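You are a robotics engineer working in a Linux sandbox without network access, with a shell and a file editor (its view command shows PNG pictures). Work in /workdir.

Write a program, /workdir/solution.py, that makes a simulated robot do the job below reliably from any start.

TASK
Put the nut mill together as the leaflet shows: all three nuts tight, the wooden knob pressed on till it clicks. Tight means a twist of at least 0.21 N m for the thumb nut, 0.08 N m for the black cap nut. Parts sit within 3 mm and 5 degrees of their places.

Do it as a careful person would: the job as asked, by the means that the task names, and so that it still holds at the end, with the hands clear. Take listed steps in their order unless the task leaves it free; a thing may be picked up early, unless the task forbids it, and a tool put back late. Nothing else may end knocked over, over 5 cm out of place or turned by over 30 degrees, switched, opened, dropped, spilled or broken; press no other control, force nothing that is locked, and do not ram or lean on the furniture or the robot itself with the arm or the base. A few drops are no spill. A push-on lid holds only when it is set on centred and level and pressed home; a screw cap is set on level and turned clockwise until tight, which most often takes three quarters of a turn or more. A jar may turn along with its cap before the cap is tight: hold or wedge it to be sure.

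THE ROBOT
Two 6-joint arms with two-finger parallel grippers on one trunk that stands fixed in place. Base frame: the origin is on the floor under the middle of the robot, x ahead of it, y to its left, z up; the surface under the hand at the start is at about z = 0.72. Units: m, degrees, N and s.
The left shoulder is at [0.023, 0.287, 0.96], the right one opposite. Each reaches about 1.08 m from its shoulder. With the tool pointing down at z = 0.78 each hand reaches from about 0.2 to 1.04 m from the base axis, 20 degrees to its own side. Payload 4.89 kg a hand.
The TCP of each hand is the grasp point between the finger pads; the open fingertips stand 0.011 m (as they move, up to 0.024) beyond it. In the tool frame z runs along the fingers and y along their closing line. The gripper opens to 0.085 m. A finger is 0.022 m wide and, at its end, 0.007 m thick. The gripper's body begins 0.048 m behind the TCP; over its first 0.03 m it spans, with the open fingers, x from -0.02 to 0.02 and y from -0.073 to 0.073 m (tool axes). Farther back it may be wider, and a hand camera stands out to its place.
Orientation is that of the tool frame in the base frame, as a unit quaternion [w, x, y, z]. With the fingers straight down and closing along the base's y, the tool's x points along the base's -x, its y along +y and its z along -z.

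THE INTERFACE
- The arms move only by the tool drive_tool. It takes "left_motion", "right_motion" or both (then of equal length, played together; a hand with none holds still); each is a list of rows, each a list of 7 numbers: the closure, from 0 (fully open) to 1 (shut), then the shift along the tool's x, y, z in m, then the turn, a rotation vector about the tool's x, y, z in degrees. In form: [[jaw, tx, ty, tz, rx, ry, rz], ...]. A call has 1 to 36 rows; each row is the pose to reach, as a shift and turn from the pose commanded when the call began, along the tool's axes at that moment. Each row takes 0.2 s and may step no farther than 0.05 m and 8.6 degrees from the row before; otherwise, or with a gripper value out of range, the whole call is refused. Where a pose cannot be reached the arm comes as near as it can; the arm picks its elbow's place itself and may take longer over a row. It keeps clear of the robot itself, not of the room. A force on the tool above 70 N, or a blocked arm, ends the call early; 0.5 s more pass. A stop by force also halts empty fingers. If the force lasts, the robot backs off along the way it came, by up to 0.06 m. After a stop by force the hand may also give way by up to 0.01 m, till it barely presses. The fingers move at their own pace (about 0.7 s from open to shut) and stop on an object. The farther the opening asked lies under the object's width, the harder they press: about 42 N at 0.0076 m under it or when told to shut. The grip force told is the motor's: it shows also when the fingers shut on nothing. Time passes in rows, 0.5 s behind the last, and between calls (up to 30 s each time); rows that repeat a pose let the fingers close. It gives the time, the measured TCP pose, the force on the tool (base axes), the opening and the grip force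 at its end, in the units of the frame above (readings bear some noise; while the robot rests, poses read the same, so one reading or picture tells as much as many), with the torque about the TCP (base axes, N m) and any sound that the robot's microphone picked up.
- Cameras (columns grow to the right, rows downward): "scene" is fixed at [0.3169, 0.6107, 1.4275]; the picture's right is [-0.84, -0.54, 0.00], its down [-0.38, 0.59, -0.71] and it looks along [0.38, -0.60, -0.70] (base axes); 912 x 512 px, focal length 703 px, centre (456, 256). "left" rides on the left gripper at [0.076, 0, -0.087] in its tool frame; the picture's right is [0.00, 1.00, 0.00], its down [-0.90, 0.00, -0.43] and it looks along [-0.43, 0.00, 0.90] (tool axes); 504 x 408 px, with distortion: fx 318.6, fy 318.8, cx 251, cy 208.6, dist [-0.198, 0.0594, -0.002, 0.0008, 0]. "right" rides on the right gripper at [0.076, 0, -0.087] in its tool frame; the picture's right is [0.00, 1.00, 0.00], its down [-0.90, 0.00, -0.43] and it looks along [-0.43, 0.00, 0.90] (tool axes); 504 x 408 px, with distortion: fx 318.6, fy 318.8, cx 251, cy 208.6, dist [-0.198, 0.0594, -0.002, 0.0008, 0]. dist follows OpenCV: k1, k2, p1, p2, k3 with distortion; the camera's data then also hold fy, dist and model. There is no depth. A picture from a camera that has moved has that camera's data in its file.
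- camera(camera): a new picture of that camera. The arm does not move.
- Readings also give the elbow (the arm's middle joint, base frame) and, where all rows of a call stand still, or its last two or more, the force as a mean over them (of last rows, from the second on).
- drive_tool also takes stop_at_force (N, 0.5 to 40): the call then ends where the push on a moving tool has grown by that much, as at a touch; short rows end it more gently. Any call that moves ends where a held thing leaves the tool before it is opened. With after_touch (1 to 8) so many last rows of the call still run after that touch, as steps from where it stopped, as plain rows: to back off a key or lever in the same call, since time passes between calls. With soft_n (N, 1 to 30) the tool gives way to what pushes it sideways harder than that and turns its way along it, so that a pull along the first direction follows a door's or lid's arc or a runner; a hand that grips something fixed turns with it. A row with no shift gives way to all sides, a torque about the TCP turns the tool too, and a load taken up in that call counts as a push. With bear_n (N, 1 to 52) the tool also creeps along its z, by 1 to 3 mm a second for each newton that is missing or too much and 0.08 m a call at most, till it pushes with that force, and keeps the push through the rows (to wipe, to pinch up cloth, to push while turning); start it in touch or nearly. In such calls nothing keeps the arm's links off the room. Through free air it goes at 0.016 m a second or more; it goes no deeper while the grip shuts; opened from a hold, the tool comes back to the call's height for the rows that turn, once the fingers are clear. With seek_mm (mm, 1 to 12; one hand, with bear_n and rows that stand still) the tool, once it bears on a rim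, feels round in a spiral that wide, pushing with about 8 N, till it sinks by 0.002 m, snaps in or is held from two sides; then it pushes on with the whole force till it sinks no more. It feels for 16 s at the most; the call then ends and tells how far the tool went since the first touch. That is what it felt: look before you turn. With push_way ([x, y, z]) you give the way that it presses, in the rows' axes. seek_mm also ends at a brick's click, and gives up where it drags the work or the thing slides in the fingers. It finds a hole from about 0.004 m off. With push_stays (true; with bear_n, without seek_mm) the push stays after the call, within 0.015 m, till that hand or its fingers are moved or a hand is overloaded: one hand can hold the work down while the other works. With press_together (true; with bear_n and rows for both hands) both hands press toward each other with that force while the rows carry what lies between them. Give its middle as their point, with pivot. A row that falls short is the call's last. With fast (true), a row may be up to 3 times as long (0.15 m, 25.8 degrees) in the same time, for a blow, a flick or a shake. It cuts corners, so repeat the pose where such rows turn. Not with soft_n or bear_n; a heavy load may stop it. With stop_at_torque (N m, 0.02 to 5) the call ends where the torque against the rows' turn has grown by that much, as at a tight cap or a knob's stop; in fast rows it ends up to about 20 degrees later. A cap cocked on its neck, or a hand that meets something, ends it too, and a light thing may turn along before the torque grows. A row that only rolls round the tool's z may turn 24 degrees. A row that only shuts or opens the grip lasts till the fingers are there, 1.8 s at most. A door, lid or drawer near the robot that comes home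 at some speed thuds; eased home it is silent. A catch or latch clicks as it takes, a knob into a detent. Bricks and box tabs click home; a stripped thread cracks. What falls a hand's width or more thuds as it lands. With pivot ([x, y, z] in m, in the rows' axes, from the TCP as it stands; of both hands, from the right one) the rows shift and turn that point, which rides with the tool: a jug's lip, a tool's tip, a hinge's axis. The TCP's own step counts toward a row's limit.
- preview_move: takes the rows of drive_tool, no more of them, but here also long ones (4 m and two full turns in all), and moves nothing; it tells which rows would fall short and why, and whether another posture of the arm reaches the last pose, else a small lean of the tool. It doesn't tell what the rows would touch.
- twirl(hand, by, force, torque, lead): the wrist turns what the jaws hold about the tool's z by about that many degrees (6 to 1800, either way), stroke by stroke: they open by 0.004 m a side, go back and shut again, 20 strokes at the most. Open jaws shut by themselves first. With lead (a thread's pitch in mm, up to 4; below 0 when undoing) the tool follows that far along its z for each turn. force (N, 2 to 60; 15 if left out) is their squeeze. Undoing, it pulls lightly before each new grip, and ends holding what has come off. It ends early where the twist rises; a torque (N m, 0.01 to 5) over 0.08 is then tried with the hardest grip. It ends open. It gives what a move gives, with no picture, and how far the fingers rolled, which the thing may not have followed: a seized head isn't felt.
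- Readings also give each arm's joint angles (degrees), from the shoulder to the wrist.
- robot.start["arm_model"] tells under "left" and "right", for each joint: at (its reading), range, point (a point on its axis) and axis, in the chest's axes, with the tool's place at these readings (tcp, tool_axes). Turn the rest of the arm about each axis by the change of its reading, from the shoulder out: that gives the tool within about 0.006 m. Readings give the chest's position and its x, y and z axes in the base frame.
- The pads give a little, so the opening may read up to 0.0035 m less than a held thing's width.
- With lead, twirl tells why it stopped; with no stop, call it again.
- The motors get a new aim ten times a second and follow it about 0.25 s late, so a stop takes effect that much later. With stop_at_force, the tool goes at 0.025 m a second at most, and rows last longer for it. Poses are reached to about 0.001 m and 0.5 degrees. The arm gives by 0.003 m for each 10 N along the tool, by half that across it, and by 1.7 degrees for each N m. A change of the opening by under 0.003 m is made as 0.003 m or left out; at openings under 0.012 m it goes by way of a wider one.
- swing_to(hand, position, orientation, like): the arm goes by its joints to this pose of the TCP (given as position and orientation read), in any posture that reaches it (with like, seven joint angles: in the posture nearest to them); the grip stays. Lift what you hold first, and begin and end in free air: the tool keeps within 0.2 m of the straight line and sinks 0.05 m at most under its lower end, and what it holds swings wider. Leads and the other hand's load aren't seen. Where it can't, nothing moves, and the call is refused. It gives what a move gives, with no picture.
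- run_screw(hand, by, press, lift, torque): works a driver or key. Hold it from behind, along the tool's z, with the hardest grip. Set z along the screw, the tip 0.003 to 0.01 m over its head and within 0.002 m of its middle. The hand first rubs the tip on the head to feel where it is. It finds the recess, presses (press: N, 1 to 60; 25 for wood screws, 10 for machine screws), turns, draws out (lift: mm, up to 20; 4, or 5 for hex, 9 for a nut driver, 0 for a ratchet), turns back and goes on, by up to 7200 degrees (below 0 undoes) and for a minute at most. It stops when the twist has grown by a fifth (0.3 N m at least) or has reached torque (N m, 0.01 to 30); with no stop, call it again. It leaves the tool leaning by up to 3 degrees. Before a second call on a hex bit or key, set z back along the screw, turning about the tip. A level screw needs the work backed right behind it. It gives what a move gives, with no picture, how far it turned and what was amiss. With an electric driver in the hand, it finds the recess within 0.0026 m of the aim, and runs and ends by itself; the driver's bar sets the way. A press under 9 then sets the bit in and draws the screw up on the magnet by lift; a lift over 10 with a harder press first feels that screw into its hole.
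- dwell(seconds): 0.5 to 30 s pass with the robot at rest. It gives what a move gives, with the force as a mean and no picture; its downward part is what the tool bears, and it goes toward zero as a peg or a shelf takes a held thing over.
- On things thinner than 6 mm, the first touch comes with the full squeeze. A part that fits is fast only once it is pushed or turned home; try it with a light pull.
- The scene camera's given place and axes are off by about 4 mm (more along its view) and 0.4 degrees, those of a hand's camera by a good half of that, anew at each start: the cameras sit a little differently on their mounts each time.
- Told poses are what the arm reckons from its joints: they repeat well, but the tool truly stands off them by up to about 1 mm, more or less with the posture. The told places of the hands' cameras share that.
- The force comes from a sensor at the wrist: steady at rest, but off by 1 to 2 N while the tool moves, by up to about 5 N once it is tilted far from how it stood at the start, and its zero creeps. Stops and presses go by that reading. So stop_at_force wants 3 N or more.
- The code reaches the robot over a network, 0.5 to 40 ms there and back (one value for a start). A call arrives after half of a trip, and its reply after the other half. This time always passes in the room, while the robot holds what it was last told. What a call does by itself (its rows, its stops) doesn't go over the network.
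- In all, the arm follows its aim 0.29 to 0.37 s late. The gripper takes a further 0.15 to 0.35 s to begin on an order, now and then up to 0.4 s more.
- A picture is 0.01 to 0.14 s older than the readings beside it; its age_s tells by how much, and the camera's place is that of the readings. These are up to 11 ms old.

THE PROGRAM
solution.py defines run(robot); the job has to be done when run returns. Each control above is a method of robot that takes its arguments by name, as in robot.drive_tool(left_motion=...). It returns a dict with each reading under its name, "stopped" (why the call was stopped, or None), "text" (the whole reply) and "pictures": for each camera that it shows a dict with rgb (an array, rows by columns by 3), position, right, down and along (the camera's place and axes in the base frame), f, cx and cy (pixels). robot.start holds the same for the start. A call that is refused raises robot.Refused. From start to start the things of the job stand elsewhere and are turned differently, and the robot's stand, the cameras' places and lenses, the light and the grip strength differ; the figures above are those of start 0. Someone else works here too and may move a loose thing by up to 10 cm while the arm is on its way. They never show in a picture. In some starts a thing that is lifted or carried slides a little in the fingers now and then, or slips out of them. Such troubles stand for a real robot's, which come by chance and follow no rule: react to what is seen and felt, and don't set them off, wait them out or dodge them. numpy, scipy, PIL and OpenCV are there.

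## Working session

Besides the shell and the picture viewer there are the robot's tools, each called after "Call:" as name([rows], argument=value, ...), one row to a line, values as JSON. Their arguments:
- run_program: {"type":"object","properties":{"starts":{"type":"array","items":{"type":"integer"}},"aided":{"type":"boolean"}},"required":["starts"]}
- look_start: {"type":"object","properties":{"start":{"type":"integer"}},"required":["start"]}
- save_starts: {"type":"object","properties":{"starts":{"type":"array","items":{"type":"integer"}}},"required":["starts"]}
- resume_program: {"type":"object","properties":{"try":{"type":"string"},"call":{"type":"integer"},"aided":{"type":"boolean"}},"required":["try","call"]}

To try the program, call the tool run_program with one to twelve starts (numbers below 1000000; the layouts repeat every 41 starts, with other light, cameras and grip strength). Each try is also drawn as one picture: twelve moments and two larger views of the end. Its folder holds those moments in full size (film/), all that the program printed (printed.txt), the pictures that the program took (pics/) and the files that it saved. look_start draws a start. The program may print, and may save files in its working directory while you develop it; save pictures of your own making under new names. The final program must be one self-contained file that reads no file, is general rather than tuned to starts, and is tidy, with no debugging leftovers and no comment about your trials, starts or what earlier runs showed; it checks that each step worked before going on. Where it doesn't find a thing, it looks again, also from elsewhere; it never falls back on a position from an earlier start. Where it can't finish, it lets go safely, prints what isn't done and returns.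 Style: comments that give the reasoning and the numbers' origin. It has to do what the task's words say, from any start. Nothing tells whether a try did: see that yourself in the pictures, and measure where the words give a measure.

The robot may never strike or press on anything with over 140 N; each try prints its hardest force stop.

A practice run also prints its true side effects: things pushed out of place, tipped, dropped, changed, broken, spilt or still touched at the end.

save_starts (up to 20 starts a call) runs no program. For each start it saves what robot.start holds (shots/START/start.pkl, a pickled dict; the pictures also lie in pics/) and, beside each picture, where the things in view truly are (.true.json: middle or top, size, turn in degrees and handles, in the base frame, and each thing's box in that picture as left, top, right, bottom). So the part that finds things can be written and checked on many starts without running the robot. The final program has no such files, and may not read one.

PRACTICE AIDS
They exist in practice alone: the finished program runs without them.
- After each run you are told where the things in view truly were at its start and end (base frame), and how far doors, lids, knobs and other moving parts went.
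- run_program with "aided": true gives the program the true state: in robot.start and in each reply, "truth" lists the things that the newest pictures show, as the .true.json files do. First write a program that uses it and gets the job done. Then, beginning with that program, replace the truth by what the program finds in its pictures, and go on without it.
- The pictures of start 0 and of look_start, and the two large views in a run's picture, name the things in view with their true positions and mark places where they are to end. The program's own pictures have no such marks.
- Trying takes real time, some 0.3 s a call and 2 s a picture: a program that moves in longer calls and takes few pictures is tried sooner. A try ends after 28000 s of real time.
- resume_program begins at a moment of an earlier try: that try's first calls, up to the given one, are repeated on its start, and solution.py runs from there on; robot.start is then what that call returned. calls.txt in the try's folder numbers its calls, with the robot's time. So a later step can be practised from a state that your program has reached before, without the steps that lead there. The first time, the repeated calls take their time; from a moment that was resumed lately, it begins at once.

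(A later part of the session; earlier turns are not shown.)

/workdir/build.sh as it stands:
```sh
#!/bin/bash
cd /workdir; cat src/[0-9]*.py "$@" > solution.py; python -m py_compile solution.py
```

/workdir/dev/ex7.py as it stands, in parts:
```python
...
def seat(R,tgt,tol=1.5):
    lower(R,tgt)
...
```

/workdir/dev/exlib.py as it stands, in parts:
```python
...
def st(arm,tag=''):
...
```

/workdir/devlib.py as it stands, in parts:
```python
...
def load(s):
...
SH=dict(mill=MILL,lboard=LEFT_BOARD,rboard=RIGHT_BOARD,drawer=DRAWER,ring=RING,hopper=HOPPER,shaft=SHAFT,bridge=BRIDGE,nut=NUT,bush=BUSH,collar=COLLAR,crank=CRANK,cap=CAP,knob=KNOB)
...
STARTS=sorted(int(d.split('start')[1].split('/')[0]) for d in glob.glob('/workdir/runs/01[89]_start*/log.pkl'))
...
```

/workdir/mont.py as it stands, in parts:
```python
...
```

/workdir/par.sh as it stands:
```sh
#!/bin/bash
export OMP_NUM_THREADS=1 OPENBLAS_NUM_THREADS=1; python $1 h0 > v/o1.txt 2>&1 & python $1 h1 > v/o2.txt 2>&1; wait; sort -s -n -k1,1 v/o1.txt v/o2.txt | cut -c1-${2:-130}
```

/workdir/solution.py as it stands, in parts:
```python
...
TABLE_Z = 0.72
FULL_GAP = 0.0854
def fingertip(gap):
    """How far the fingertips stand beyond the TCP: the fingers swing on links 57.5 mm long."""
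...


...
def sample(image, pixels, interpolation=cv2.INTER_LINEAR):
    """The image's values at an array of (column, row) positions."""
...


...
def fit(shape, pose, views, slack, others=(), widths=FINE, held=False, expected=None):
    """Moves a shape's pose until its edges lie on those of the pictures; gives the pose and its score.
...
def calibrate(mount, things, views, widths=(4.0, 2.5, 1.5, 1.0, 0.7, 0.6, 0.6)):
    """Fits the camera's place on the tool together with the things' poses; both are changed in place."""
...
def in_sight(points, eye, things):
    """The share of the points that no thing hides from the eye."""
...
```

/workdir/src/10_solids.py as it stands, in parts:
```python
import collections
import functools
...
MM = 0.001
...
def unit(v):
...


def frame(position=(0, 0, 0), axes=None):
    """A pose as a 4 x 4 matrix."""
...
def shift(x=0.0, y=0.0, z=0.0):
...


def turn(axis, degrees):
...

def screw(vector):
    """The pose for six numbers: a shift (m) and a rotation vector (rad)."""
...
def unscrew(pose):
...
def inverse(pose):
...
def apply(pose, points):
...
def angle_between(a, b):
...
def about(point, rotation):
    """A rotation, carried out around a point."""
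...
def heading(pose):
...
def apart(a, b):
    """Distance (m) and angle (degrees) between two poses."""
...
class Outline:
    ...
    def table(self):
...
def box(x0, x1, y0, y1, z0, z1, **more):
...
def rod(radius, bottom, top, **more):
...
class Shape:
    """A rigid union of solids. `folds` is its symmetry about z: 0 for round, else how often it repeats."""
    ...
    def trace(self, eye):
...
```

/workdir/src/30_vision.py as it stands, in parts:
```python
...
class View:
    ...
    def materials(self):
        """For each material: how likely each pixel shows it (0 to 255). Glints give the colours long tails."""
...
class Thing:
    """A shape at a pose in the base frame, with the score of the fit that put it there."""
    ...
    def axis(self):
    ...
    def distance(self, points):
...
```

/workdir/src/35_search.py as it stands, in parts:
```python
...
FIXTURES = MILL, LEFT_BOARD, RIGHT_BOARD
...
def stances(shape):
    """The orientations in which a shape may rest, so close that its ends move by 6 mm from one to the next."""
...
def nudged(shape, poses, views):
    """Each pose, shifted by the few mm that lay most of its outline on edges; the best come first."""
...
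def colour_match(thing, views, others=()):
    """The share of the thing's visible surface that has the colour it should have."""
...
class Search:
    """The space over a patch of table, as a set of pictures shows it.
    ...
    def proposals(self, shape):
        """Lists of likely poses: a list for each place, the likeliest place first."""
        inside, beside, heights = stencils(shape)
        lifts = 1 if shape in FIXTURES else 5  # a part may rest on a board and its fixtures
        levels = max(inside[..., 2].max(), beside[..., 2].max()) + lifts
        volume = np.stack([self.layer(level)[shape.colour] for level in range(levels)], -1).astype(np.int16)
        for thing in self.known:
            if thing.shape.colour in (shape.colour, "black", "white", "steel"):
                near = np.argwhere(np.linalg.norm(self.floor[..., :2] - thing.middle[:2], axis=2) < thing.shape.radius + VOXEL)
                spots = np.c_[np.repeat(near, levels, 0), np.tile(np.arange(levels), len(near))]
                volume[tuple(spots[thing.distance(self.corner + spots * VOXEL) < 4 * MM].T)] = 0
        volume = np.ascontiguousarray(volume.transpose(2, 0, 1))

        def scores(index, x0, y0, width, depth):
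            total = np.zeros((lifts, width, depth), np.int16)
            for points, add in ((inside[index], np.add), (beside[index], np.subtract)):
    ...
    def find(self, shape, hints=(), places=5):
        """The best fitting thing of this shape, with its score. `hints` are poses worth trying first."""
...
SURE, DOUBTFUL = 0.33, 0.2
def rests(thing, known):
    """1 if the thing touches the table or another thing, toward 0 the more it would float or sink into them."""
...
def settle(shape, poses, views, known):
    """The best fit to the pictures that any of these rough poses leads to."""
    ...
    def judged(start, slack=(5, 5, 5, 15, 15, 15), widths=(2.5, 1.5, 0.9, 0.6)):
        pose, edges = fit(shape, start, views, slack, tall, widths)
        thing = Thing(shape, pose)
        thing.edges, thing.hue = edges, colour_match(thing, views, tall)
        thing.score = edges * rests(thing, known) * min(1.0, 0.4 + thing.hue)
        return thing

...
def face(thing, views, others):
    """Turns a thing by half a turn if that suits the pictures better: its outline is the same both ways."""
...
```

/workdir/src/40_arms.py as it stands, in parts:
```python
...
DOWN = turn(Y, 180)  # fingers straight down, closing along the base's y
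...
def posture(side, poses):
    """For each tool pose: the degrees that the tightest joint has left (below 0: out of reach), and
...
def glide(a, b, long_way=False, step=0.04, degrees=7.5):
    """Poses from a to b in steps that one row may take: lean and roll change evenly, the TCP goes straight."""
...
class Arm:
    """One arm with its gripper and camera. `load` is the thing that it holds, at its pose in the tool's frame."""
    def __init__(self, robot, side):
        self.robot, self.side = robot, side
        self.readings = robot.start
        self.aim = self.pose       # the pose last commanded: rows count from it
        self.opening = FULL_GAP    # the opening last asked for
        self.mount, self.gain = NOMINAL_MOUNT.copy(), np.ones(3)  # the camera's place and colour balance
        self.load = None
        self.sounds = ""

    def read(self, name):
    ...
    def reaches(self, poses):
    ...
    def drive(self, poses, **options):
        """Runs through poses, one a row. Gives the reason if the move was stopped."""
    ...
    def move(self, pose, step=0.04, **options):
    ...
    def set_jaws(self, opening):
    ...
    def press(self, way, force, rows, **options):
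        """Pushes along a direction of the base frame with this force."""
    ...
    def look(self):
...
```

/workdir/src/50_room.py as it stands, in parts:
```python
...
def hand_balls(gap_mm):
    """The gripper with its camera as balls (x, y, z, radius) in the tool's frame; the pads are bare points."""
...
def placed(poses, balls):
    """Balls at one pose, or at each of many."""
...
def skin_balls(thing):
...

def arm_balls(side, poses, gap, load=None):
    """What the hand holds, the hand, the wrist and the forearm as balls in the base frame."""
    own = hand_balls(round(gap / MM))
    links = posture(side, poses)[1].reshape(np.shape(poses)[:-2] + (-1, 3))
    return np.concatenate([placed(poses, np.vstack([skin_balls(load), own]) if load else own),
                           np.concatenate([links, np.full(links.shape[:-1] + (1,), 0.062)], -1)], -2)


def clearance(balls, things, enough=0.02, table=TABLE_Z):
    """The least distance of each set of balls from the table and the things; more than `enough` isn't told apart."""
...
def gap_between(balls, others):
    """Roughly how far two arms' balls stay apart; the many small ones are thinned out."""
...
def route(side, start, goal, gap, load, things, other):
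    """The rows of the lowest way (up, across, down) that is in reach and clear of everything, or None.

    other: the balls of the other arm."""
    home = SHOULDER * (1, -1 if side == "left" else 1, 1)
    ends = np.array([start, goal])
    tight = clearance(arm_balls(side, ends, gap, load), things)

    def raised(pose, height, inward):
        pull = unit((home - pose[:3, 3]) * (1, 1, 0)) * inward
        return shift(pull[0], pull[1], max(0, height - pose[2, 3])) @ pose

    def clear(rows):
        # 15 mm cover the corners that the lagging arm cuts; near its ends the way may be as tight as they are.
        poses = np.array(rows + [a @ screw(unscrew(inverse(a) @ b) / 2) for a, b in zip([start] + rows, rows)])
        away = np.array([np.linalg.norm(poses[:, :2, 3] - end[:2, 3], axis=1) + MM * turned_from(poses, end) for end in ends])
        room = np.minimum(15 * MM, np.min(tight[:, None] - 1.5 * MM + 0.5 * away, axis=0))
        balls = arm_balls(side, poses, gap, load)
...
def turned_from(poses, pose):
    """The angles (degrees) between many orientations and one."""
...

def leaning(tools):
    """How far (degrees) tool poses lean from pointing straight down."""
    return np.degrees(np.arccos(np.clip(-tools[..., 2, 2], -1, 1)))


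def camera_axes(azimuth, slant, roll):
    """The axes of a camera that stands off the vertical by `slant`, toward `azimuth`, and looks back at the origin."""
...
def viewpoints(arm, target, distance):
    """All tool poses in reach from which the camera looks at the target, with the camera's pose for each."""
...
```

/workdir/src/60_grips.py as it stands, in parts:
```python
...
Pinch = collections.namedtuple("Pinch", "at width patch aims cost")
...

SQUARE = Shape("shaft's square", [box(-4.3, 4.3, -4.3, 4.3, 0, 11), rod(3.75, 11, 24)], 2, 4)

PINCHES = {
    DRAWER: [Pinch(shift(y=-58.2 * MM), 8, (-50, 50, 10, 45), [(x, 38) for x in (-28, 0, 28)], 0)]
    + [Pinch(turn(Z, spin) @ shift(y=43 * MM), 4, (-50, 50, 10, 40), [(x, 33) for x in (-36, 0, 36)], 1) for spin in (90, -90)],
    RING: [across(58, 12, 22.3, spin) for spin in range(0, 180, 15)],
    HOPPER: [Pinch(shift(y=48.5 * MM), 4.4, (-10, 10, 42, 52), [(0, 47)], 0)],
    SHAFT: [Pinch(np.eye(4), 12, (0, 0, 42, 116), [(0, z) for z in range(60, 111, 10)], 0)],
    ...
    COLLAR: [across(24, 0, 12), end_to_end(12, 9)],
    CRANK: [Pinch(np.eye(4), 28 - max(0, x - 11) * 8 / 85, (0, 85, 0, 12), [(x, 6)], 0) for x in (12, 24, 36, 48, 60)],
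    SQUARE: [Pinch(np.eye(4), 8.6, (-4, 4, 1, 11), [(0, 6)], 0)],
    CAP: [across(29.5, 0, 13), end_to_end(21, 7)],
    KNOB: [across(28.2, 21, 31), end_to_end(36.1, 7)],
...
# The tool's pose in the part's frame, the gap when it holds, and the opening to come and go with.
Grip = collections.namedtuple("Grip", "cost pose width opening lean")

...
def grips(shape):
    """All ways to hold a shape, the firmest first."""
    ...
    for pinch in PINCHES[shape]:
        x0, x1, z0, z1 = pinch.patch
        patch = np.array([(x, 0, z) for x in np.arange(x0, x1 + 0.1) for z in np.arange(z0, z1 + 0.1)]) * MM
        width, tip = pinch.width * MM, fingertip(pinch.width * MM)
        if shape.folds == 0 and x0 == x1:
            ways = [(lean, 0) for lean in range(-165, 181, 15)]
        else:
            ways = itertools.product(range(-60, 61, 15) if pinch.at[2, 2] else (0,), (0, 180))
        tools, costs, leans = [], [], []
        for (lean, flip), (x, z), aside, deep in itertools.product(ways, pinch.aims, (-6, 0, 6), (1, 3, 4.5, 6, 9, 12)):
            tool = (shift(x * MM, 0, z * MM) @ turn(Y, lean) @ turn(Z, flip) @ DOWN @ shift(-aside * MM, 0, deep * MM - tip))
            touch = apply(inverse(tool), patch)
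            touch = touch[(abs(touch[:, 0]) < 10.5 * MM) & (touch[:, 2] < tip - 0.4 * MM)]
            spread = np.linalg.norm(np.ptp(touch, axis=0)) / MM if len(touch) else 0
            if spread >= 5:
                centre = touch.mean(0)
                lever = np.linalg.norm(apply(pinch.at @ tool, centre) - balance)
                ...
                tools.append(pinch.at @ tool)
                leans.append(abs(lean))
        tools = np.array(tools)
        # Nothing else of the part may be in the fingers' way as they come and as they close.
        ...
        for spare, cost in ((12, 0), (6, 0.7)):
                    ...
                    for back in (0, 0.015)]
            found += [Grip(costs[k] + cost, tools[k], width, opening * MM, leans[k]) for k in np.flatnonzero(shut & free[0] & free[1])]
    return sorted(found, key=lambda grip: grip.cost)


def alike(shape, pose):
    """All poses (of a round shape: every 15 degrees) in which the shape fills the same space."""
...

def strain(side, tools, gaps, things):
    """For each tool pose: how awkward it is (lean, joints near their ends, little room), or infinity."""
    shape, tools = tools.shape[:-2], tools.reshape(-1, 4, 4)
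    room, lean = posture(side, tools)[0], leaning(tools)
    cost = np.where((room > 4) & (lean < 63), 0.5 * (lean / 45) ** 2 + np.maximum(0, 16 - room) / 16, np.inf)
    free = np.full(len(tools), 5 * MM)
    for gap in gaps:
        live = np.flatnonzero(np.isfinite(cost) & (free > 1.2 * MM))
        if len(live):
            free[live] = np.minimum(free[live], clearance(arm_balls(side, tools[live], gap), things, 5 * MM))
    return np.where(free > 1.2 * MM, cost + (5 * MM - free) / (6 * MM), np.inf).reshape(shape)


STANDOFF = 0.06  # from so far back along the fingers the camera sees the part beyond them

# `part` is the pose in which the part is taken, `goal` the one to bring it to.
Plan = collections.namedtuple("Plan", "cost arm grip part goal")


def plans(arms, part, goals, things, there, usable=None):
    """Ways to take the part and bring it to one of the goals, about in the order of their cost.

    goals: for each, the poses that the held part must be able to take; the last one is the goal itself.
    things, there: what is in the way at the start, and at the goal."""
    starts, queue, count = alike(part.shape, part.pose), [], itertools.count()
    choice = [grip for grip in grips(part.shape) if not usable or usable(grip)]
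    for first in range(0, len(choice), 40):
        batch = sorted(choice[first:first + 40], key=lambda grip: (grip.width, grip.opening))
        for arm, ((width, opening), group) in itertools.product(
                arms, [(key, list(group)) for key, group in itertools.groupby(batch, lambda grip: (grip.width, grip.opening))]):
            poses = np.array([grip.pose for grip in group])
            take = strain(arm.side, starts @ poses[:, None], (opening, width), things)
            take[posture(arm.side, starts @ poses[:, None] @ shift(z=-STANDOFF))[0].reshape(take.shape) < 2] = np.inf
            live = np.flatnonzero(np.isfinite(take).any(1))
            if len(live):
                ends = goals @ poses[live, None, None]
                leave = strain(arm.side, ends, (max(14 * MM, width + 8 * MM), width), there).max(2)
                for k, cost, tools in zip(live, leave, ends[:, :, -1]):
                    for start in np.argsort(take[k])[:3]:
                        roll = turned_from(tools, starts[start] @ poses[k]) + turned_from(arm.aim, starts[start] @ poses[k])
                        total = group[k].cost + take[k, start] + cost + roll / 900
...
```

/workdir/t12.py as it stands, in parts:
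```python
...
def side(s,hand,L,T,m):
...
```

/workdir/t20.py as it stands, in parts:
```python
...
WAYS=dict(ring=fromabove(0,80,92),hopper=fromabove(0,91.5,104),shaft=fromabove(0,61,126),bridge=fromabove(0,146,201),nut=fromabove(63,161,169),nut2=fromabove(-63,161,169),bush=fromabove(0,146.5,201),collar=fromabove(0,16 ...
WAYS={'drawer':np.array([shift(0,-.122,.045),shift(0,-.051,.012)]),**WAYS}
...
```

```bash
cd /workdir
cat > t21.py <<'E'
from devlib import *
import time
exec(open('t20.py').read().split('for s in STARTS')[0].split('import time')[1])
for s,k in [(41,'crank'),(41,'knob'),(43,'shaft'),(44,'drawer'),(44,'ring'),(44,'bush'),(46,'knob'),(47,'drawer'),(47,'ring'),(48,'bush'),(49,'cap'),(50,'cap'),(52,'shaft'),(52,'nut2'),(53,'ring'),(53,'shaft'),(54,'shaft'),(63,'ring'),(63,'shaft')][int(sys.argv[1][1])::2]:
    F=pickle.load(open('v/found%d.pkl'%s,'rb')); T={k:Thing(SH[k.rstrip('2')],p) for h in F for k,p in F[h].items() if k not in('mount','gain')}
    M=T['mill'].pose
    for j,w in WAYS.items():
        if j==k: break
        T[j].pose=M@w[-1]
    part=T[k]; things=[t for t in T.values() if t is not part]; n=4 if k=='crank' else part.shape.folds or 24
    goals=np.array([M@w@turn(Z,360*i/n) for i in range(n)]); st=alike(part.shape,part.pose)
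    G=grips(part.shape)[::max(1,len(grips(part.shape))//150)]; out=''
    for a in arms:
        tk={};lv={}
        for g in G:
            if np.isfinite(strain(a.side,st@g.pose,(g.opening,g.width),things)).any(): tk[g.lean]=1
            if np.isfinite(strain(a.side,goals@g.pose,(g.width+.008,g.width),things).max(1)).any(): lv[g.lean]=1
        out+=' %s take%s leave%s'%(a.side[0],sorted(tk),sorted(lv))
    near=sorted((round(float(t.distance(skin_balls(part)[:,:3]).min()*1000)),j) for j,t in T.items() if t is not part)[:3]
    print(s,k,(part.middle*1000).round(),'tilt %.0f'%angle_between(part.axis,Z),'az %.0f'%np.degrees(np.arctan2(part.axis[1],part.axis[0])),'mill',(M[:2,3]*1000).round(),round(heading(M)),near,out,flush=True)
E
time ./par.sh t21.py 260
```

```text
41 crank [ 650. -515.  746.] tilt 34 az -93 mill [708. -87.] -91 [(0, 'rboard'), (65, 'cap'), (284, 'knob')]  r take[] leave[0, 15, 30, 45, 60] l take[] leave[0, 15, 30, 45, 60]
41 knob [ 832. -224.  734.] tilt 80 az 147 mill [708. -87.] -91 [(13, 'rboard'), (37, 'mill'), (119, 'drawer')]  r take[0, 15, 30, 45, 60, 75, 90, 105, 120] leave[0, 15, 30, 45, 60] l take[] leave[0, 15, 30, 45, 60]
43 shaft [878. 241. 736.] tilt 98 az 11 mill [839. -32.] -94 [(1, 'lboard'), (143, 'mill'), (192, 'drawer')]  r take[] leave[0, 15, 30, 45, 60] l take[90, 105, 120, 135] leave[15, 30, 45, 60]
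44 ring [785. 156. 740.] tilt 0 az 93 mill [ 875. -134.] -90 [(0, 'lboard'), (44, 'shaft'), (86, 'hopper')]  r take[0, 15, 30, 45, 60] leave[0] l take[0, 15, 30, 45, 60] leave[]
44 drawer [875.  34. 751.] tilt 0 az 82 mill [ 875. -134.] -90 [(1, 'lboard'), (17, 'mill'), (25, 'shaft')]  r take[0, 15, 30] leave[0, 15, 30] l take[0, 15, 30] leave[0, 15, 30]
44 bush [ 775. -266.  734.] tilt 90 az 97 mill [ 875. -134.] -90 [(12, 'rboard'), (25, 'mill'), (61, 'drawer')]  r take[0, 15, 30, 45, 60, 75, 90, 105, 120, 135, 150] leave[] l take[0, 15, 30, 45, 60, 75] leave[]
46 knob [ 721. -248.  734.] tilt 80 az -166 mill [ 701. -132.] -91 [(1, 'rboard'), (7, 'mill'), (50, 'drawer')]  r take[0, 15, 30, 45, 60] leave[0, 15, 30, 45, 60] l take[] leave[15, 30, 45, 60]
47 ring [727. 244. 740.] tilt 0 az 11 mill [ 787. -139.] 10 [(1, 'lboard'), (41, 'hopper'), (116, 'shaft')]  r take[15, 30, 45, 60] leave[0] l take[0, 15, 30, 45, 60] leave[]
47 drawer [869.  83. 751.] tilt 0 az 96 mill [ 787. -139.] 10 [(1, 'lboard'), (48, 'hopper'), (49, 'shaft')]  r take[0, 15, 30, 45] leave[0, 15, 30] l take[0, 15, 30, 45] leave[]
48 bush [ 647. -526.  734.] tilt 91 az -113 mill [749. -99.] -5 [(9, 'rboard'), (53, 'crank'), (65, 'cap')]  r take[0, 15, 30, 45, 60, 75, 90, 105, 120, 135] leave[] l take[] leave[]
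49 cap [ 764. -464.  731.] tilt 171 az 88 mill [757. -24.] -89 [(-2, 'rboard'), (259, 'knob'), (320, 'mill')]  r take[135, 150, 165, 180] leave[0, 15, 30, 45, 60] l take[] leave[0, 15, 30, 45, 60]
50 cap [ 787. -264.  732.] tilt 180 az -21 mill [ 682. -123.] -90 [(-4, 'rboard'), (31, 'mill'), (89, 'knob')]  r take[135, 150, 165, 180] leave[0, 15, 30, 45, 60] l take[] leave[0, 15, 30, 45, 60]
52 shaft [686. 167. 737.] tilt 98 az -89 mill [712.  14.] 1 [(1, 'lboard'), (11, 'mill'), (71, 'drawer')]  r take[90, 105, 120, 135] leave[0, 15, 30, 45, 60] l take[90, 105, 120, 135] leave[0, 15, 30, 45, 60]
52 nut2 [710. -98. 730.] tilt 16 az 84 mill [712.  14.] 1 [(-4, 'drawer'), (1, 'rboard'), (15, 'mill')]  r take[] leave[0, 15, 30, 45, 60] l take[] leave[0, 15, 30, 45, 60]
53 ring [846. 390. 740.] tilt 0 az -137 mill [855. -37.] -85 [(1, 'lboard'), (37, 'hopper'), (99, 'shaft')]  r take[] leave[0] l take[0, 15, 30, 45, 60] leave[]
53 shaft [814. 182. 739.] tilt 96 az -84 mill [855. -37.] -85 [(1, 'lboard'), (48, 'mill'), (96, 'drawer')]  r take[75, 90, 105] leave[15, 30, 45, 60] l take[75, 90, 105, 120, 135] leave[15, 30, 45, 60]
54 shaft [823. 162. 738.] tilt 96 az 12 mill [ 791. -127.] -90 [(0, 'lboard'), (160, 'mill'), (207, 'drawer')]  r take[105, 120, 135] leave[0, 15, 30, 45, 60] l take[75, 90, 105, 120, 135] leave[15, 30, 45, 60]
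63 shaft [972. 167. 732.] tilt 95 az -111 mill [883. -75.] -2 [(4, 'lboard'), (93, 'mill'), (148, 'hopper')]  r take[] leave[15, 30, 45, 60] l take[75, 90, 105, 120] leave[30, 45, 60]
63 ring [782. 291. 740.] tilt 0 az -4 mill [883. -75.] -2 [(1, 'lboard'), (63, 'hopper'), (166, 'shaft')]  r take[30, 45, 60] leave[0] l take[0, 15, 30, 45, 60] leave[]
real	0m43.769s
user	1m19.102s
sys	0m4.059s
```

```bash
cd /workdir && python - <<'E'
p='src/60_grips.py'; s=open(p).read()
s=s.replace('''SQUARE = Shape("shaft's square", [box(-4.3, 4.3, -4.3, 4.3, 0, 11), rod(3.75, 11, 24)], 2, 4)

''','''LOOSE = 5  # a grip of this cost carries a part, but doesn't hold it against a push

''')
s=s.replace('''    SQUARE: [Pinch(np.eye(4), 8.6, (-4, 4, 1, 11), [(0, 6)], 0)],
''','')
s=s.replace('''[(x, 6)], 0) for x in (12, 24, 36, 48, 60)],''','''[(x, 6)], 0) for x in (12, 24, 36, 48, 60)]
    + [Pinch(shift(85 * MM) @ turn(Z, spin), 7.8, (0, 0, 12, 27), [(0, 21)], LOOSE) for spin in range(0, 180, 30)],''')
s=s.replace("for spin in range(0, 180, 15)],\n    HOPPER","for spin in range(0, 180, 18)],\n    HOPPER")
s=s.replace('''Grip = collections.namedtuple("Grip", "cost pose width opening lean")''','''Grip = collections.namedtuple("Grip", "cost pose width opening")''')
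s=s.replace("tools, costs, leans = [], [], []","tools, costs = [], []").replace("                leans.append(abs(lean))\n","").replace("opening * MM, leans[k])","opening * MM)")
a=s.index('def strain')
s=s[:a]+'''def strain(side, tools, gaps, things):
    """For each tool pose: how awkward it is (lean, joints near their ends, little room), or infinity."""
    shape, tools = tools.shape[:-2], tools.reshape(-1, 4, 4)
    room, lean = posture(side, tools)[0], leaning(tools)
    cost = np.where((room > 4) & (lean < 63), 0.5 * (lean / 45) ** 2 + np.maximum(0, 16 - room) / 16, np.inf)
    free = np.full(len(tools), 5 * MM)
    # A few of the hand's balls rule out most poses; only the rest are tried with all of them.
    for stride, gap in [(9, gaps[0])] + [(1, gap) for gap in gaps]:
        live = np.flatnonzero(np.isfinite(cost) & (free > TOUCHING))
        for some in np.array_split(live, 1 + len(live) // (200 * stride)) if len(live) else ():
            free[some] = np.minimum(free[some], clearance(arm_balls(side, tools[some], gap, stride=stride), things, 5 * MM))
    return np.where(free > TOUCHING, cost + (5 * MM - free) / (6 * MM), np.inf).reshape(shape)


TOUCHING = 1.2 * MM  # the tool stands off its told pose by about 1 mm
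STANDOFF = shift(z=-0.06)  # from so far back along the fingers the camera sees the part beyond them


class Station:
    """A place where a part is taken or left, and what is in the way there.

    ways: for each way in which the part may stand there, the poses that lead to it; the last is the place itself."""

    def __init__(self, ways, things):
        self.ways, self.things, self.known = ways, things, {}

    def strains(self, arm, choice):
        """For each grip and each way: the strain on this arm."""
        def gaps(grip):
            return grip.opening, grip.width

        new = sorted((grip for grip in choice if (arm, id(grip)) not in self.known), key=gaps)
        for both, group in itertools.groupby(new, gaps):
            group = list(group)
            tools = self.ways @ np.array([grip.pose for grip in group])[:, None, None]
            costs = strain(arm.side, tools, both, self.things).max(2)
            costs[posture(arm.side, tools[:, :, -1] @ STANDOFF)[0].reshape(costs.shape) < 2] = np.inf
            self.known.update({(arm, id(grip)): cost for grip, cost in zip(group, costs)})
        return [self.known[arm, id(grip)] for grip in choice]


def station_at(shape, pose, things):
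    return Station(alike(shape, pose)[:, None], things)


# `start` is the pose in which the part is taken, `way` the poses that lead to its goal.
Plan = collections.namedtuple("Plan", "cost arm grip start way")


def plans(arms, choice, source, goal):
    """Ways to bring a part from one station to another with one of these grips, about in the order of their cost."""
    queue, count = [], itertools.count()
    for first in range(0, len(choice), 40):
        for arm in arms:
            batch = choice[first:first + 40]
            for station in sorted((source, goal), key=lambda station: -len(station.known)):
                batch = [grip for grip, cost in zip(batch, station.strains(arm, batch)) if np.isfinite(cost.min())]
            for grip, take, leave in zip(batch, source.strains(arm, batch), goal.strains(arm, batch)):
                for k in np.argsort(take)[:3]:
                    tool = source.ways[k, -1] @ grip.pose
                    roll = turned_from(goal.ways[:, -1] @ grip.pose, tool) + turned_from(arm.aim, tool)
                    total = grip.cost + take[k] + leave + roll / 900
                    if np.isfinite(total.min()):
                        plan = Plan(total.min(), arm, grip, source.ways[k, -1], goal.ways[np.argmin(total)])
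                        heapq.heappush(queue, (plan.cost, next(count), plan))
        while queue and (first + 40 >= len(choice) or queue[0][0] < choice[first + 40].cost + 1.2):
            yield heapq.heappop(queue)[2]
'''
open(p,'w').write(s)

p='src/50_room.py'; s=open(p).read()
s=s.replace('''def arm_balls(side, poses, gap, load=None):''','''def arm_balls(side, poses, gap, load=None, stride=1):''')
s=s.replace('''    own = hand_balls(round(gap / MM))
''','''    own = hand_balls(round(gap / MM))[::stride]
''')
s=s.replace('''    tight = clearance(arm_balls(side, ends, gap, load), things)
''','''    tight = clearance(arm_balls(side, ends, gap, load), things)
    if tight[1] < 0:
        return None
''')
s=s.replace('''def leaning(tools):''','''def between(a, b, step):
    """Poses from a to b, at most `step` apart."""
    change = unscrew(inverse(a) @ b)
    count = max(1, int(np.ceil(max(np.linalg.norm(change[:3]) / step, np.degrees(np.linalg.norm(change[3:])) / 5))))
    return [a @ screw(change * share) for share in np.arange(1, count + 1) / count]


def leaning(tools):''')
open(p,'w').write(s)

p='src/35_search.py'; s=open(p).read()
s=s.replace('''            if thing.shape.colour in (shape.colour, "black", "white", "steel"):''','''            if shape.colour in thing.shape.colours or thing.shape.colour in ("black", "white", "steel"):''')
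s=s.replace('''        thing.edges, thing.hue = edges, colour_match(thing, views, tall)
        thing.score = edges * rests(thing, known) * min(1.0, 0.4 + thing.hue)
''','''        thing.score = edges * rests(thing, known) * min(1.0, 0.4 + colour_match(thing, views, tall))
        thing.score *= 0.85 if thing.axis[2] < -0.7 and shape is not COLLAR else 1.0  # few parts stand on their heads
''')
open(p,'w').write(s)
E
cat > src/70_bench.py <<'E'


# ---------------------------------------------------------------- the bench: moving about and looking

class Trouble(Exception):
    """A step did not work out."""


PARKED = {"right": frame((0.42, -0.45, 1.0)) @ DOWN, "left": frame((0.42, 0.45, 1.0)) @ DOWN}

# The leaflet and other people's things stand round the work. The hands keep out of that space as a whole.
CLUTTER = Shape("clutter", [box(0, 600, -900, 900, 0, 80)], 60)
LEAFLET = Shape("leaflet", [box(0, 600, -900, 900, 0, 350)], 60)

# Each board lies on one side of the mill. Big parts are looked for first: they hide the small ones.
KITS = {"right": (RIGHT_BOARD, -0.28, (BRIDGE, CRANK, BUSH, COLLAR, NUT, NUT, CAP, KNOB)),
        "left": (LEFT_BOARD, 0.28, (HOPPER, DRAWER, RING, SHAFT))}
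SOCKET = shift(-16 * MM, -66.3 * MM, BOARD_TOP)  # where the shaft can stand on its board

# Six views (azimuth, slant, roll, distance) that see a board from all sides and with the camera rolled all
# ways: only then can the camera's place on the tool be told from the board's place on the table.
OVERVIEW = ((90, 14, 0, 0.36), (180, 27, -40, 0.36), (-90, 27, -100, 0.33), (0, 14, -40, 0.33),
            (-90, 14, 60, 0.35), (150, 27, 120, 0.33))


def like(axes):
    """Rates cameras by how far they are turned from these axes."""
    return lambda cameras: turned_from(cameras, axes)


def aslant(direction, angle):
    """Rates cameras by how far they are from looking at this angle to a direction."""
    return lambda cameras: abs(np.degrees(np.arccos(np.clip(cameras[:, :3, 2] @ direction, -1, 1))) - angle)


class Bench:
    """Both arms, and what is known of the things on the table."""

    def __init__(self, robot):
        self.arms = [Arm(robot, "right"), Arm(robot, "left")]
        self.things, self.mill, self.leaflet = [], None, []
        self.mounted = []  # the parts that sit in the mill
        self.held = None   # the part that is in a hand
        self.busy = None   # the arm that has to stay where it is

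    def part(self, shape, index=0):
        return [thing for thing in self.things if thing.shape is shape][index]

    def besides(self, *these):
        return [thing for thing in self.things if thing not in these and thing is not self.held]

    def loose(self, *but):
        return [thing for thing in self.besides(*but, *self.mounted) if thing.shape not in FIXTURES]

    def obstacles(self, *but):
        fences = list(self.leaflet)
        if len(self.things) > 2:
            spread = np.vstack([skin_balls(thing) for thing in self.things])
            x, y = self.mill.middle[:2]
            far, left, right = spread[:, 0].max(), max(spread[:, 1].max(), y + 0.44), min(spread[:, 1].min(), y - 0.44)
            fences += [Thing(CLUTTER, shift(*at, TABLE_Z) @ turn(Z, facing))
                       for at, facing in (((far + 0.05, y), 0), ((x, left + 0.07), 90), ((x, right - 0.07), -90))]
        return self.besides(*but) + fences

    # Only one arm is over the table at a time, unless the other is `busy` there.

    def other(self, arm):
        return self.arms[arm is self.arms[0]]

    def way(self, arm, start, goal, gap, load, things):
        other = self.other(arm)
        there = other.aim if other is self.busy or goal is PARKED[arm.side] else PARKED[other.side]
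        return route(arm.side, start, goal, gap, load, things, arm_balls(other.side, there, other.gap))

    def try_to_go(self, arm, pose, opening=None):
        """Moves through free air if there is a way. Empty jaws narrow as it sets out and widen when it is there."""
        gap = arm.gap if opening is None else min(arm.gap, opening)
        rows = self.way(arm, arm.aim, pose, gap, arm.load, self.obstacles())
        if rows:
            if pose is not PARKED[arm.side] and self.other(arm) is not self.busy:
                self.park(self.other(arm))
            arm.opening = arm.opening if opening is None else min(arm.opening, opening)
            stopped = arm.drive(rows)
            if stopped:
                raise Trouble(f"the {arm.side} hand didn't get through: {stopped}")
            if opening is not None and abs(arm.gap - opening) > 2 * MM:
                arm.set_jaws(opening)
        return bool(rows)

    def go(self, arm, pose, opening=None):
        if not self.try_to_go(arm, pose, opening):
            raise Trouble(f"the {arm.side} hand has no clear way")

    def park(self, arm):
        if apart(arm.aim, PARKED[arm.side])[0] > 5 * MM:
            self.go(arm, PARKED[arm.side])

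    def nearer_arm(self, point):
        return self.arms[int(point[1] > self.mill.middle[1] + 0.07)]

    def look_at(self, arm, target, distance, rate):
        """A picture of the target from the best rated viewpoint that the arm can get to."""
        tools, cameras = viewpoints(arm, target, distance)
        hidden = ~in_sight(cameras[:, :3, 3], target, [self.mill] if self.mill else [])
        things = self.obstacles()
        order = np.argsort(rate(cameras) + 0.1 * turned_from(tools, arm.aim) + 60 * hidden)[:400]
        roomy = (k for k in order if clearance(arm_balls(arm.side, tools[k], FULL_GAP), things) > 15 * MM)
        for k in itertools.islice(roomy, 15):
            if self.try_to_go(arm, tools[k], FULL_GAP):
                return arm.look()
        raise Trouble("there is no place to look from")

    def overview(self, arm, x, y):
        mirror = 1 if arm.side == "right" else -1
        return [self.look_at(arm, np.array([x, y, TABLE_Z + 0.01]), distance, like(camera_axes(mirror * azimuth, slant, mirror * roll)))
                for azimuth, slant, roll, distance in OVERVIEW]

    # The mill.

    def move_mill(self, pose):
        change = pose @ inverse(self.mill.pose)
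        for thing in [self.mill] + self.mounted:
            thing.pose = change @ thing.pose

    def mill_views(self, arm):
        """Pictures of the mill's front and back, as nearly as the arm can."""
        sides = [apply(frame(axes=self.mill.pose[:3, :3]), unit((0, y, -1.2))) for y in (1, -1)]
        return [self.look_at(arm, self.mill.middle, 0.3, aslant(ray, 0)) for ray in sides]

    def find_mill(self):
        """Searches the stretch of table that both arms can reach. Gives the right hand's close pictures of the mill."""
        for side, x, y in ((0, 0.76, -0.08), (1, 0.76, 0.05), (0, 0.7, -0.25), (0, 0.85, -0.05)):
            view = self.look_at(self.arms[side], np.array([x, y, TABLE_Z + 0.04]), 0.42, like(camera_axes(180, 14, 0)))
            found = Search([view], (x - 0.23, y - 0.23), (x + 0.23, y + 0.23), []).find(MILL)
            if found.score > DOUBTFUL:
                break
        else:
            raise Trouble("the mill body is not to be seen")
        if self.mill:
            self.move_mill(found.pose @ turn(Z, 180 * (apart(found.pose, self.mill.pose)[1] > 90)))
        else:
            self.mill, self.leaflet = found, [Thing(LEAFLET, shift(found.middle[0] + 0.28, found.middle[1], TABLE_Z))]
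            self.things.append(found)
        views = self.mill_views(self.arms[0])
        self.move_mill(fit(MILL, self.mill.pose, views, (5, 5, 5, 0.01, 0.01, 3), self.mounted)[0])
        return views

    def refit_mill(self, view, *screens):
        """Corrects the mill's place as this hand sees it; pushes shift the mill a little."""
        pose, score = fit(MILL, self.mill.pose, [view], (2, 2, 0.3, 0.01, 0.01, 1), self.mounted + list(screens))
        if score < 0.15:
            raise Trouble("the mill body isn't where it was")
        self.move_mill(pose)

    def check_mill(self):
        try:
            self.refit_mill(self.look_at(self.arms[0], self.mill.middle, 0.33, aslant(-Z, 27)))
        except Trouble:
            self.find_mill()

    # The parts.

    def survey(self):
        """Finds the mill, the boards and the parts, and learns where each camera sits and how it shows colours."""
        self.things, self.mill, self.leaflet = [], None, []
        for arm in self.arms:
            close = self.mill_views(arm) if self.mill else self.find_mill()
            self.survey_side(arm, close)

    def survey_side(self, arm, close):
        shape, aside, parts = KITS[arm.side]
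        centre = self.mill.middle[:2] + (-0.01, aside)
        views = self.overview(arm, *centre)
        board = Search(views, centre - 0.12, centre + 0.12, [self.mill]).find(shape)
        if board.score < 0.1:
            raise Trouble(f"the {shape.name} is not to be seen")
        calibrate(arm.mount, [board, self.mill], views + close)
        face(board, views, [self.mill])
        balance(arm.gain, board, views + close)
        if arm is self.arms[0]:
            face_mill(self.mill, views + close)
        self.things.append(board)
        search = Search(views, board.middle[:2] - (0.2, 0.22), board.middle[:2] + (0.2, 0.22), [self.mill, board])
        for part in parts:
            self.things.append(search.find(part, [board.pose @ SOCKET] if part is SHAFT else []))
            search.known.append(self.things[-1])

    def look_closely(self, part):
        """Fits the part to two close pictures, 45 degrees apart. Tells whether it is there."""
        shape, middle, known = part.shape, part.middle, self.besides(part)
        arm, distance = self.nearer_arm(middle), 0.16 + 1.2 * shape.radius
        first = self.look_at(arm, middle, distance, aslant(-Z, 27))
        views = [first, self.look_at(arm, middle, distance, aslant(first.pose[:3, 2], 45))]
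        found = settle(shape, [part.pose], views, known)
        if shape.radius < 0.025:  # from afar, a small part looks much the same any way up
            turned = settle(shape, frame(middle) @ stances(shape) @ frame(-shape.middle), views, known)
            found = max(found, turned, key=lambda thing: thing.score)
        if found.score < SURE:
            nearby = Search(views, middle[:2] - 0.06, middle[:2] + 0.06, known).find(shape, places=2)
            found = max(found, nearby, key=lambda thing: thing.score)
        part.pose, part.score = found.pose, found.score
        return found.score > DOUBTFUL

    def locate(self, part):
        """Finds a part anew: where it was last seen, then round there, then on both sides of the mill."""
        if part.score > 0.1 and self.look_closely(part):
            return
        for x, y in [part.middle[:2]] + [self.mill.middle[:2] + (0, aside) for aside in (-0.28, 0.28, 0)]:
            views = self.overview(self.nearer_arm((x, y)), x, y)
            found = Search(views, (x - 0.21, y - 0.21), (x + 0.21, y + 0.21), self.besides(part)).find(part.shape)
            if found.score > 0.1:
                part.pose = found.pose
                if self.look_closely(part):
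                    return
        part.score = 0.0
        raise Trouble(f"the {part.shape.name} is not to be seen")
E
cat >> src/35_search.py <<'E'


def face_mill(mill, views):
    """Turns the mill so that its opening is where the pictures show the black base plate instead of a wooden wall."""
    floor = np.array([(x, y, 11) for x in range(-30, 31, 10) for y in (-50, -45, -40)]) * MM

    def blackness(pose):
        points, seen = apply(pose, floor), [[100.0]]  # a side that no picture shows ranks between the two
        for view in views:
            pixels = view.pixels(points[in_sight(points, view.pose[:3, 3], [Thing(MILL, pose)])])
            seen.append(sample(view.materials["steel"], pixels[sample(view.unblocked, pixels) > 0.99]))
        return np.concatenate(seen).mean()

    mill.pose = max(mill.pose, mill.pose @ turn(Z, 180), key=blackness)


def balance(gain, board, views):
    """Sets a camera's colour gain (in place) so that the board shows its known colour."""
    points = apply(board.pose, np.array([(x, y, 8) for x in range(-130, 131, 13) for y in range(-90, 91, 15)]) * MM)
    seen = []
    for view in views:
        pixels = view.pixels(points)
        seen.append(sample(view.rgb, pixels[sample(view.unblocked, pixels) > 0.99]))
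        vars(view).pop("materials", None)
    gain[:] = PINE_RGB / np.median(np.vstack(seen), 0)
E
cat > src/80_handling.py <<'E'


# ---------------------------------------------------------------- taking parts and putting them down

def workable(bench, part, plan):
    """Whether the arm has a clear way for every leg of the plan."""
    arm, grip, things = plan.arm, plan.grip, bench.obstacles(part)
    take, leave = plan.start @ grip.pose, plan.way @ grip.pose
    straight = between(take, take @ STANDOFF, 0.01) + between(leave[-1], leave[-1] @ STANDOFF, 0.01)
    straight += [pose for a, b in zip(leave, leave[1:]) for pose in between(a, b, 0.01)]
    above = leave[0] if len(leave) > 1 else shift(z=0.025) @ leave[0]
    return (arm.reaches(straight) and clearance(arm_balls(arm.side, np.array(straight), grip.opening), things).min() > MM
            and bench.way(arm, take, above, grip.width, Thing(part.shape, inverse(grip.pose)), things)
            and bench.way(arm, arm.aim, take @ STANDOFF, grip.opening, None, things + [part]))


def first_workable(bench, part, choice, source, goal):
    return next((plan for plan in itertools.islice(plans(bench.arms, choice, source, goal), 30)
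                 if workable(bench, part, plan)), None)


def holds(arm, width):
    """Whether the jaws have shut on something this wide; the pads give by up to 3.5 mm."""
    return max(MM, width - 4 * MM) < arm.gap < width + 3 * MM


def close_in(arm, tool):
    """Moves the open jaws round something, and stops if a finger lands on anything."""
    arm.move(tool, step=5 * MM, stop_at_force=8)
    if apart(arm.pose, tool)[0] > 3 * MM:
        raise Trouble("a finger met something")


def refit_load(arm, view, slack):
    """Corrects the held part's pose from the hand's own picture.

    One picture can't tell a shift along the tool's x from one along its z, so `slack` says which is likely.
    Only if that fits badly has the part slid or swung between the pads."""
    shape, expected = arm.load.shape, view.tool @ arm.load.pose
    pads = view.tool @ shift(z=fingertip(arm.gap) - 5 * MM)
    wobble = 2 if shape.radius > 0.045 else 0.05  # a small part is too short to show a slight tilt
    pose, score = fit(shape, expected, [view], (*slack, wobble, wobble, wobble), at=pads)
    swung = [pads @ shift(z=deeper) @ turn(Y, angle) @ inverse(pads) @ expected
             for deeper in (0, 5 * MM) for angle in range(-40, 41, 5)]
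    slid, better = fit(shape, nudged(shape, swung, [view])[0], [view], (2, 1, 2, 1, 8, 1), at=pads)
    if max(score, better) > 0.15:
        arm.load.pose = inverse(view.tool) @ (slid if better > 1.3 * score + 0.03 else pose)


def pick(bench, part, plan):
    arm, grip = plan.arm, plan.grip
    bench.go(arm, plan.start @ grip.pose @ STANDOFF, grip.opening)
    # A last look, since someone may have moved the part. Until it is in the hand it counts as lost.
    others, view = bench.besides(part), arm.look()
    part.pose, score = fit(part.shape, plan.start, [view], (1, 1, 0.05, 0.05, 0.05, 0.05), others)
    part.score = 0.0
    if score < 0.15 or colour_match(part, [view], others) < 0.15:
        raise Trouble(f"the {part.shape.name} isn't where it was")
    close_in(arm, part.pose @ grip.pose)
    arm.set_jaws(0)
    if not holds(arm, grip.width):
        raise Trouble(f"the jaws missed the {part.shape.name}")
    bench.held, part.score = part, score
    arm.load, arm.grip = Thing(part.shape, inverse(arm.pose) @ part.pose), grip
    refit_load(arm, arm.look(), (1.5, 1, 0.03))


def carry(bench, arm, pose):
    """Brings the held part to this pose."""
    bench.go(arm, pose @ inverse(arm.load.pose))
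    if not holds(arm, arm.grip.width):
        raise Trouble(f"the {arm.load.shape.name} slipped out")


def back_off(arm):
    """Draws the fingers straight back, as far as the arm can."""
    arm.drive(itertools.takewhile(arm.reaches, between(arm.aim, arm.aim @ STANDOFF, 0.015)))


def let_go(bench, arm):
    bench.held.pose = arm.pose @ arm.load.pose
    arm.set_jaws(arm.grip.opening)
    bench.held = arm.load = None
    back_off(arm)


def put_down(bench, arm, pose):
    carry(bench, arm, shift(z=0.025) @ pose)
    arm.move(shift(z=-3 * MM) @ pose @ inverse(arm.load.pose), step=3 * MM, stop_at_force=5)
    let_go(bench, arm)


def recover(bench):
    """After trouble: puts a held part back where it was taken, and frees both hands."""
    for arm in sorted(bench.arms, key=lambda arm: arm is bench.busy):
        if arm.load and holds(arm, arm.grip.width):
            with contextlib.suppress(Trouble):
                put_down(bench, arm, bench.held.pose)
        if arm.load:
            # It has fallen, or has no way back and is set down on whatever is below.
            if holds(arm, arm.grip.width):
                arm.move(shift(z=TABLE_Z - arm.aim[2, 3]) @ arm.aim, step=5 * MM, stop_at_force=5)
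            part = bench.held
            let_go(bench, arm)
            part.pose[2, 3], part.score = TABLE_Z, 0.0
        elif apart(arm.aim, PARKED[arm.side])[0] > 5 * MM:
            if arm.opening < arm.gap - MM:
                arm.set_jaws(arm.gap + 8 * MM)
            back_off(arm)
        if bench.busy:
            bench.park(arm)
    bench.busy = None


# ---------------------------------------------------------------- making room, and changing the grip

# How far its axis leans when a round part lies on its side, from its taper.
LYING = {SHAFT: 96, KNOB: 85, BUSH: 90, COLLAR: 90, NUT: 90, CAP: 90}


def resting_places(bench, part, keep_out):
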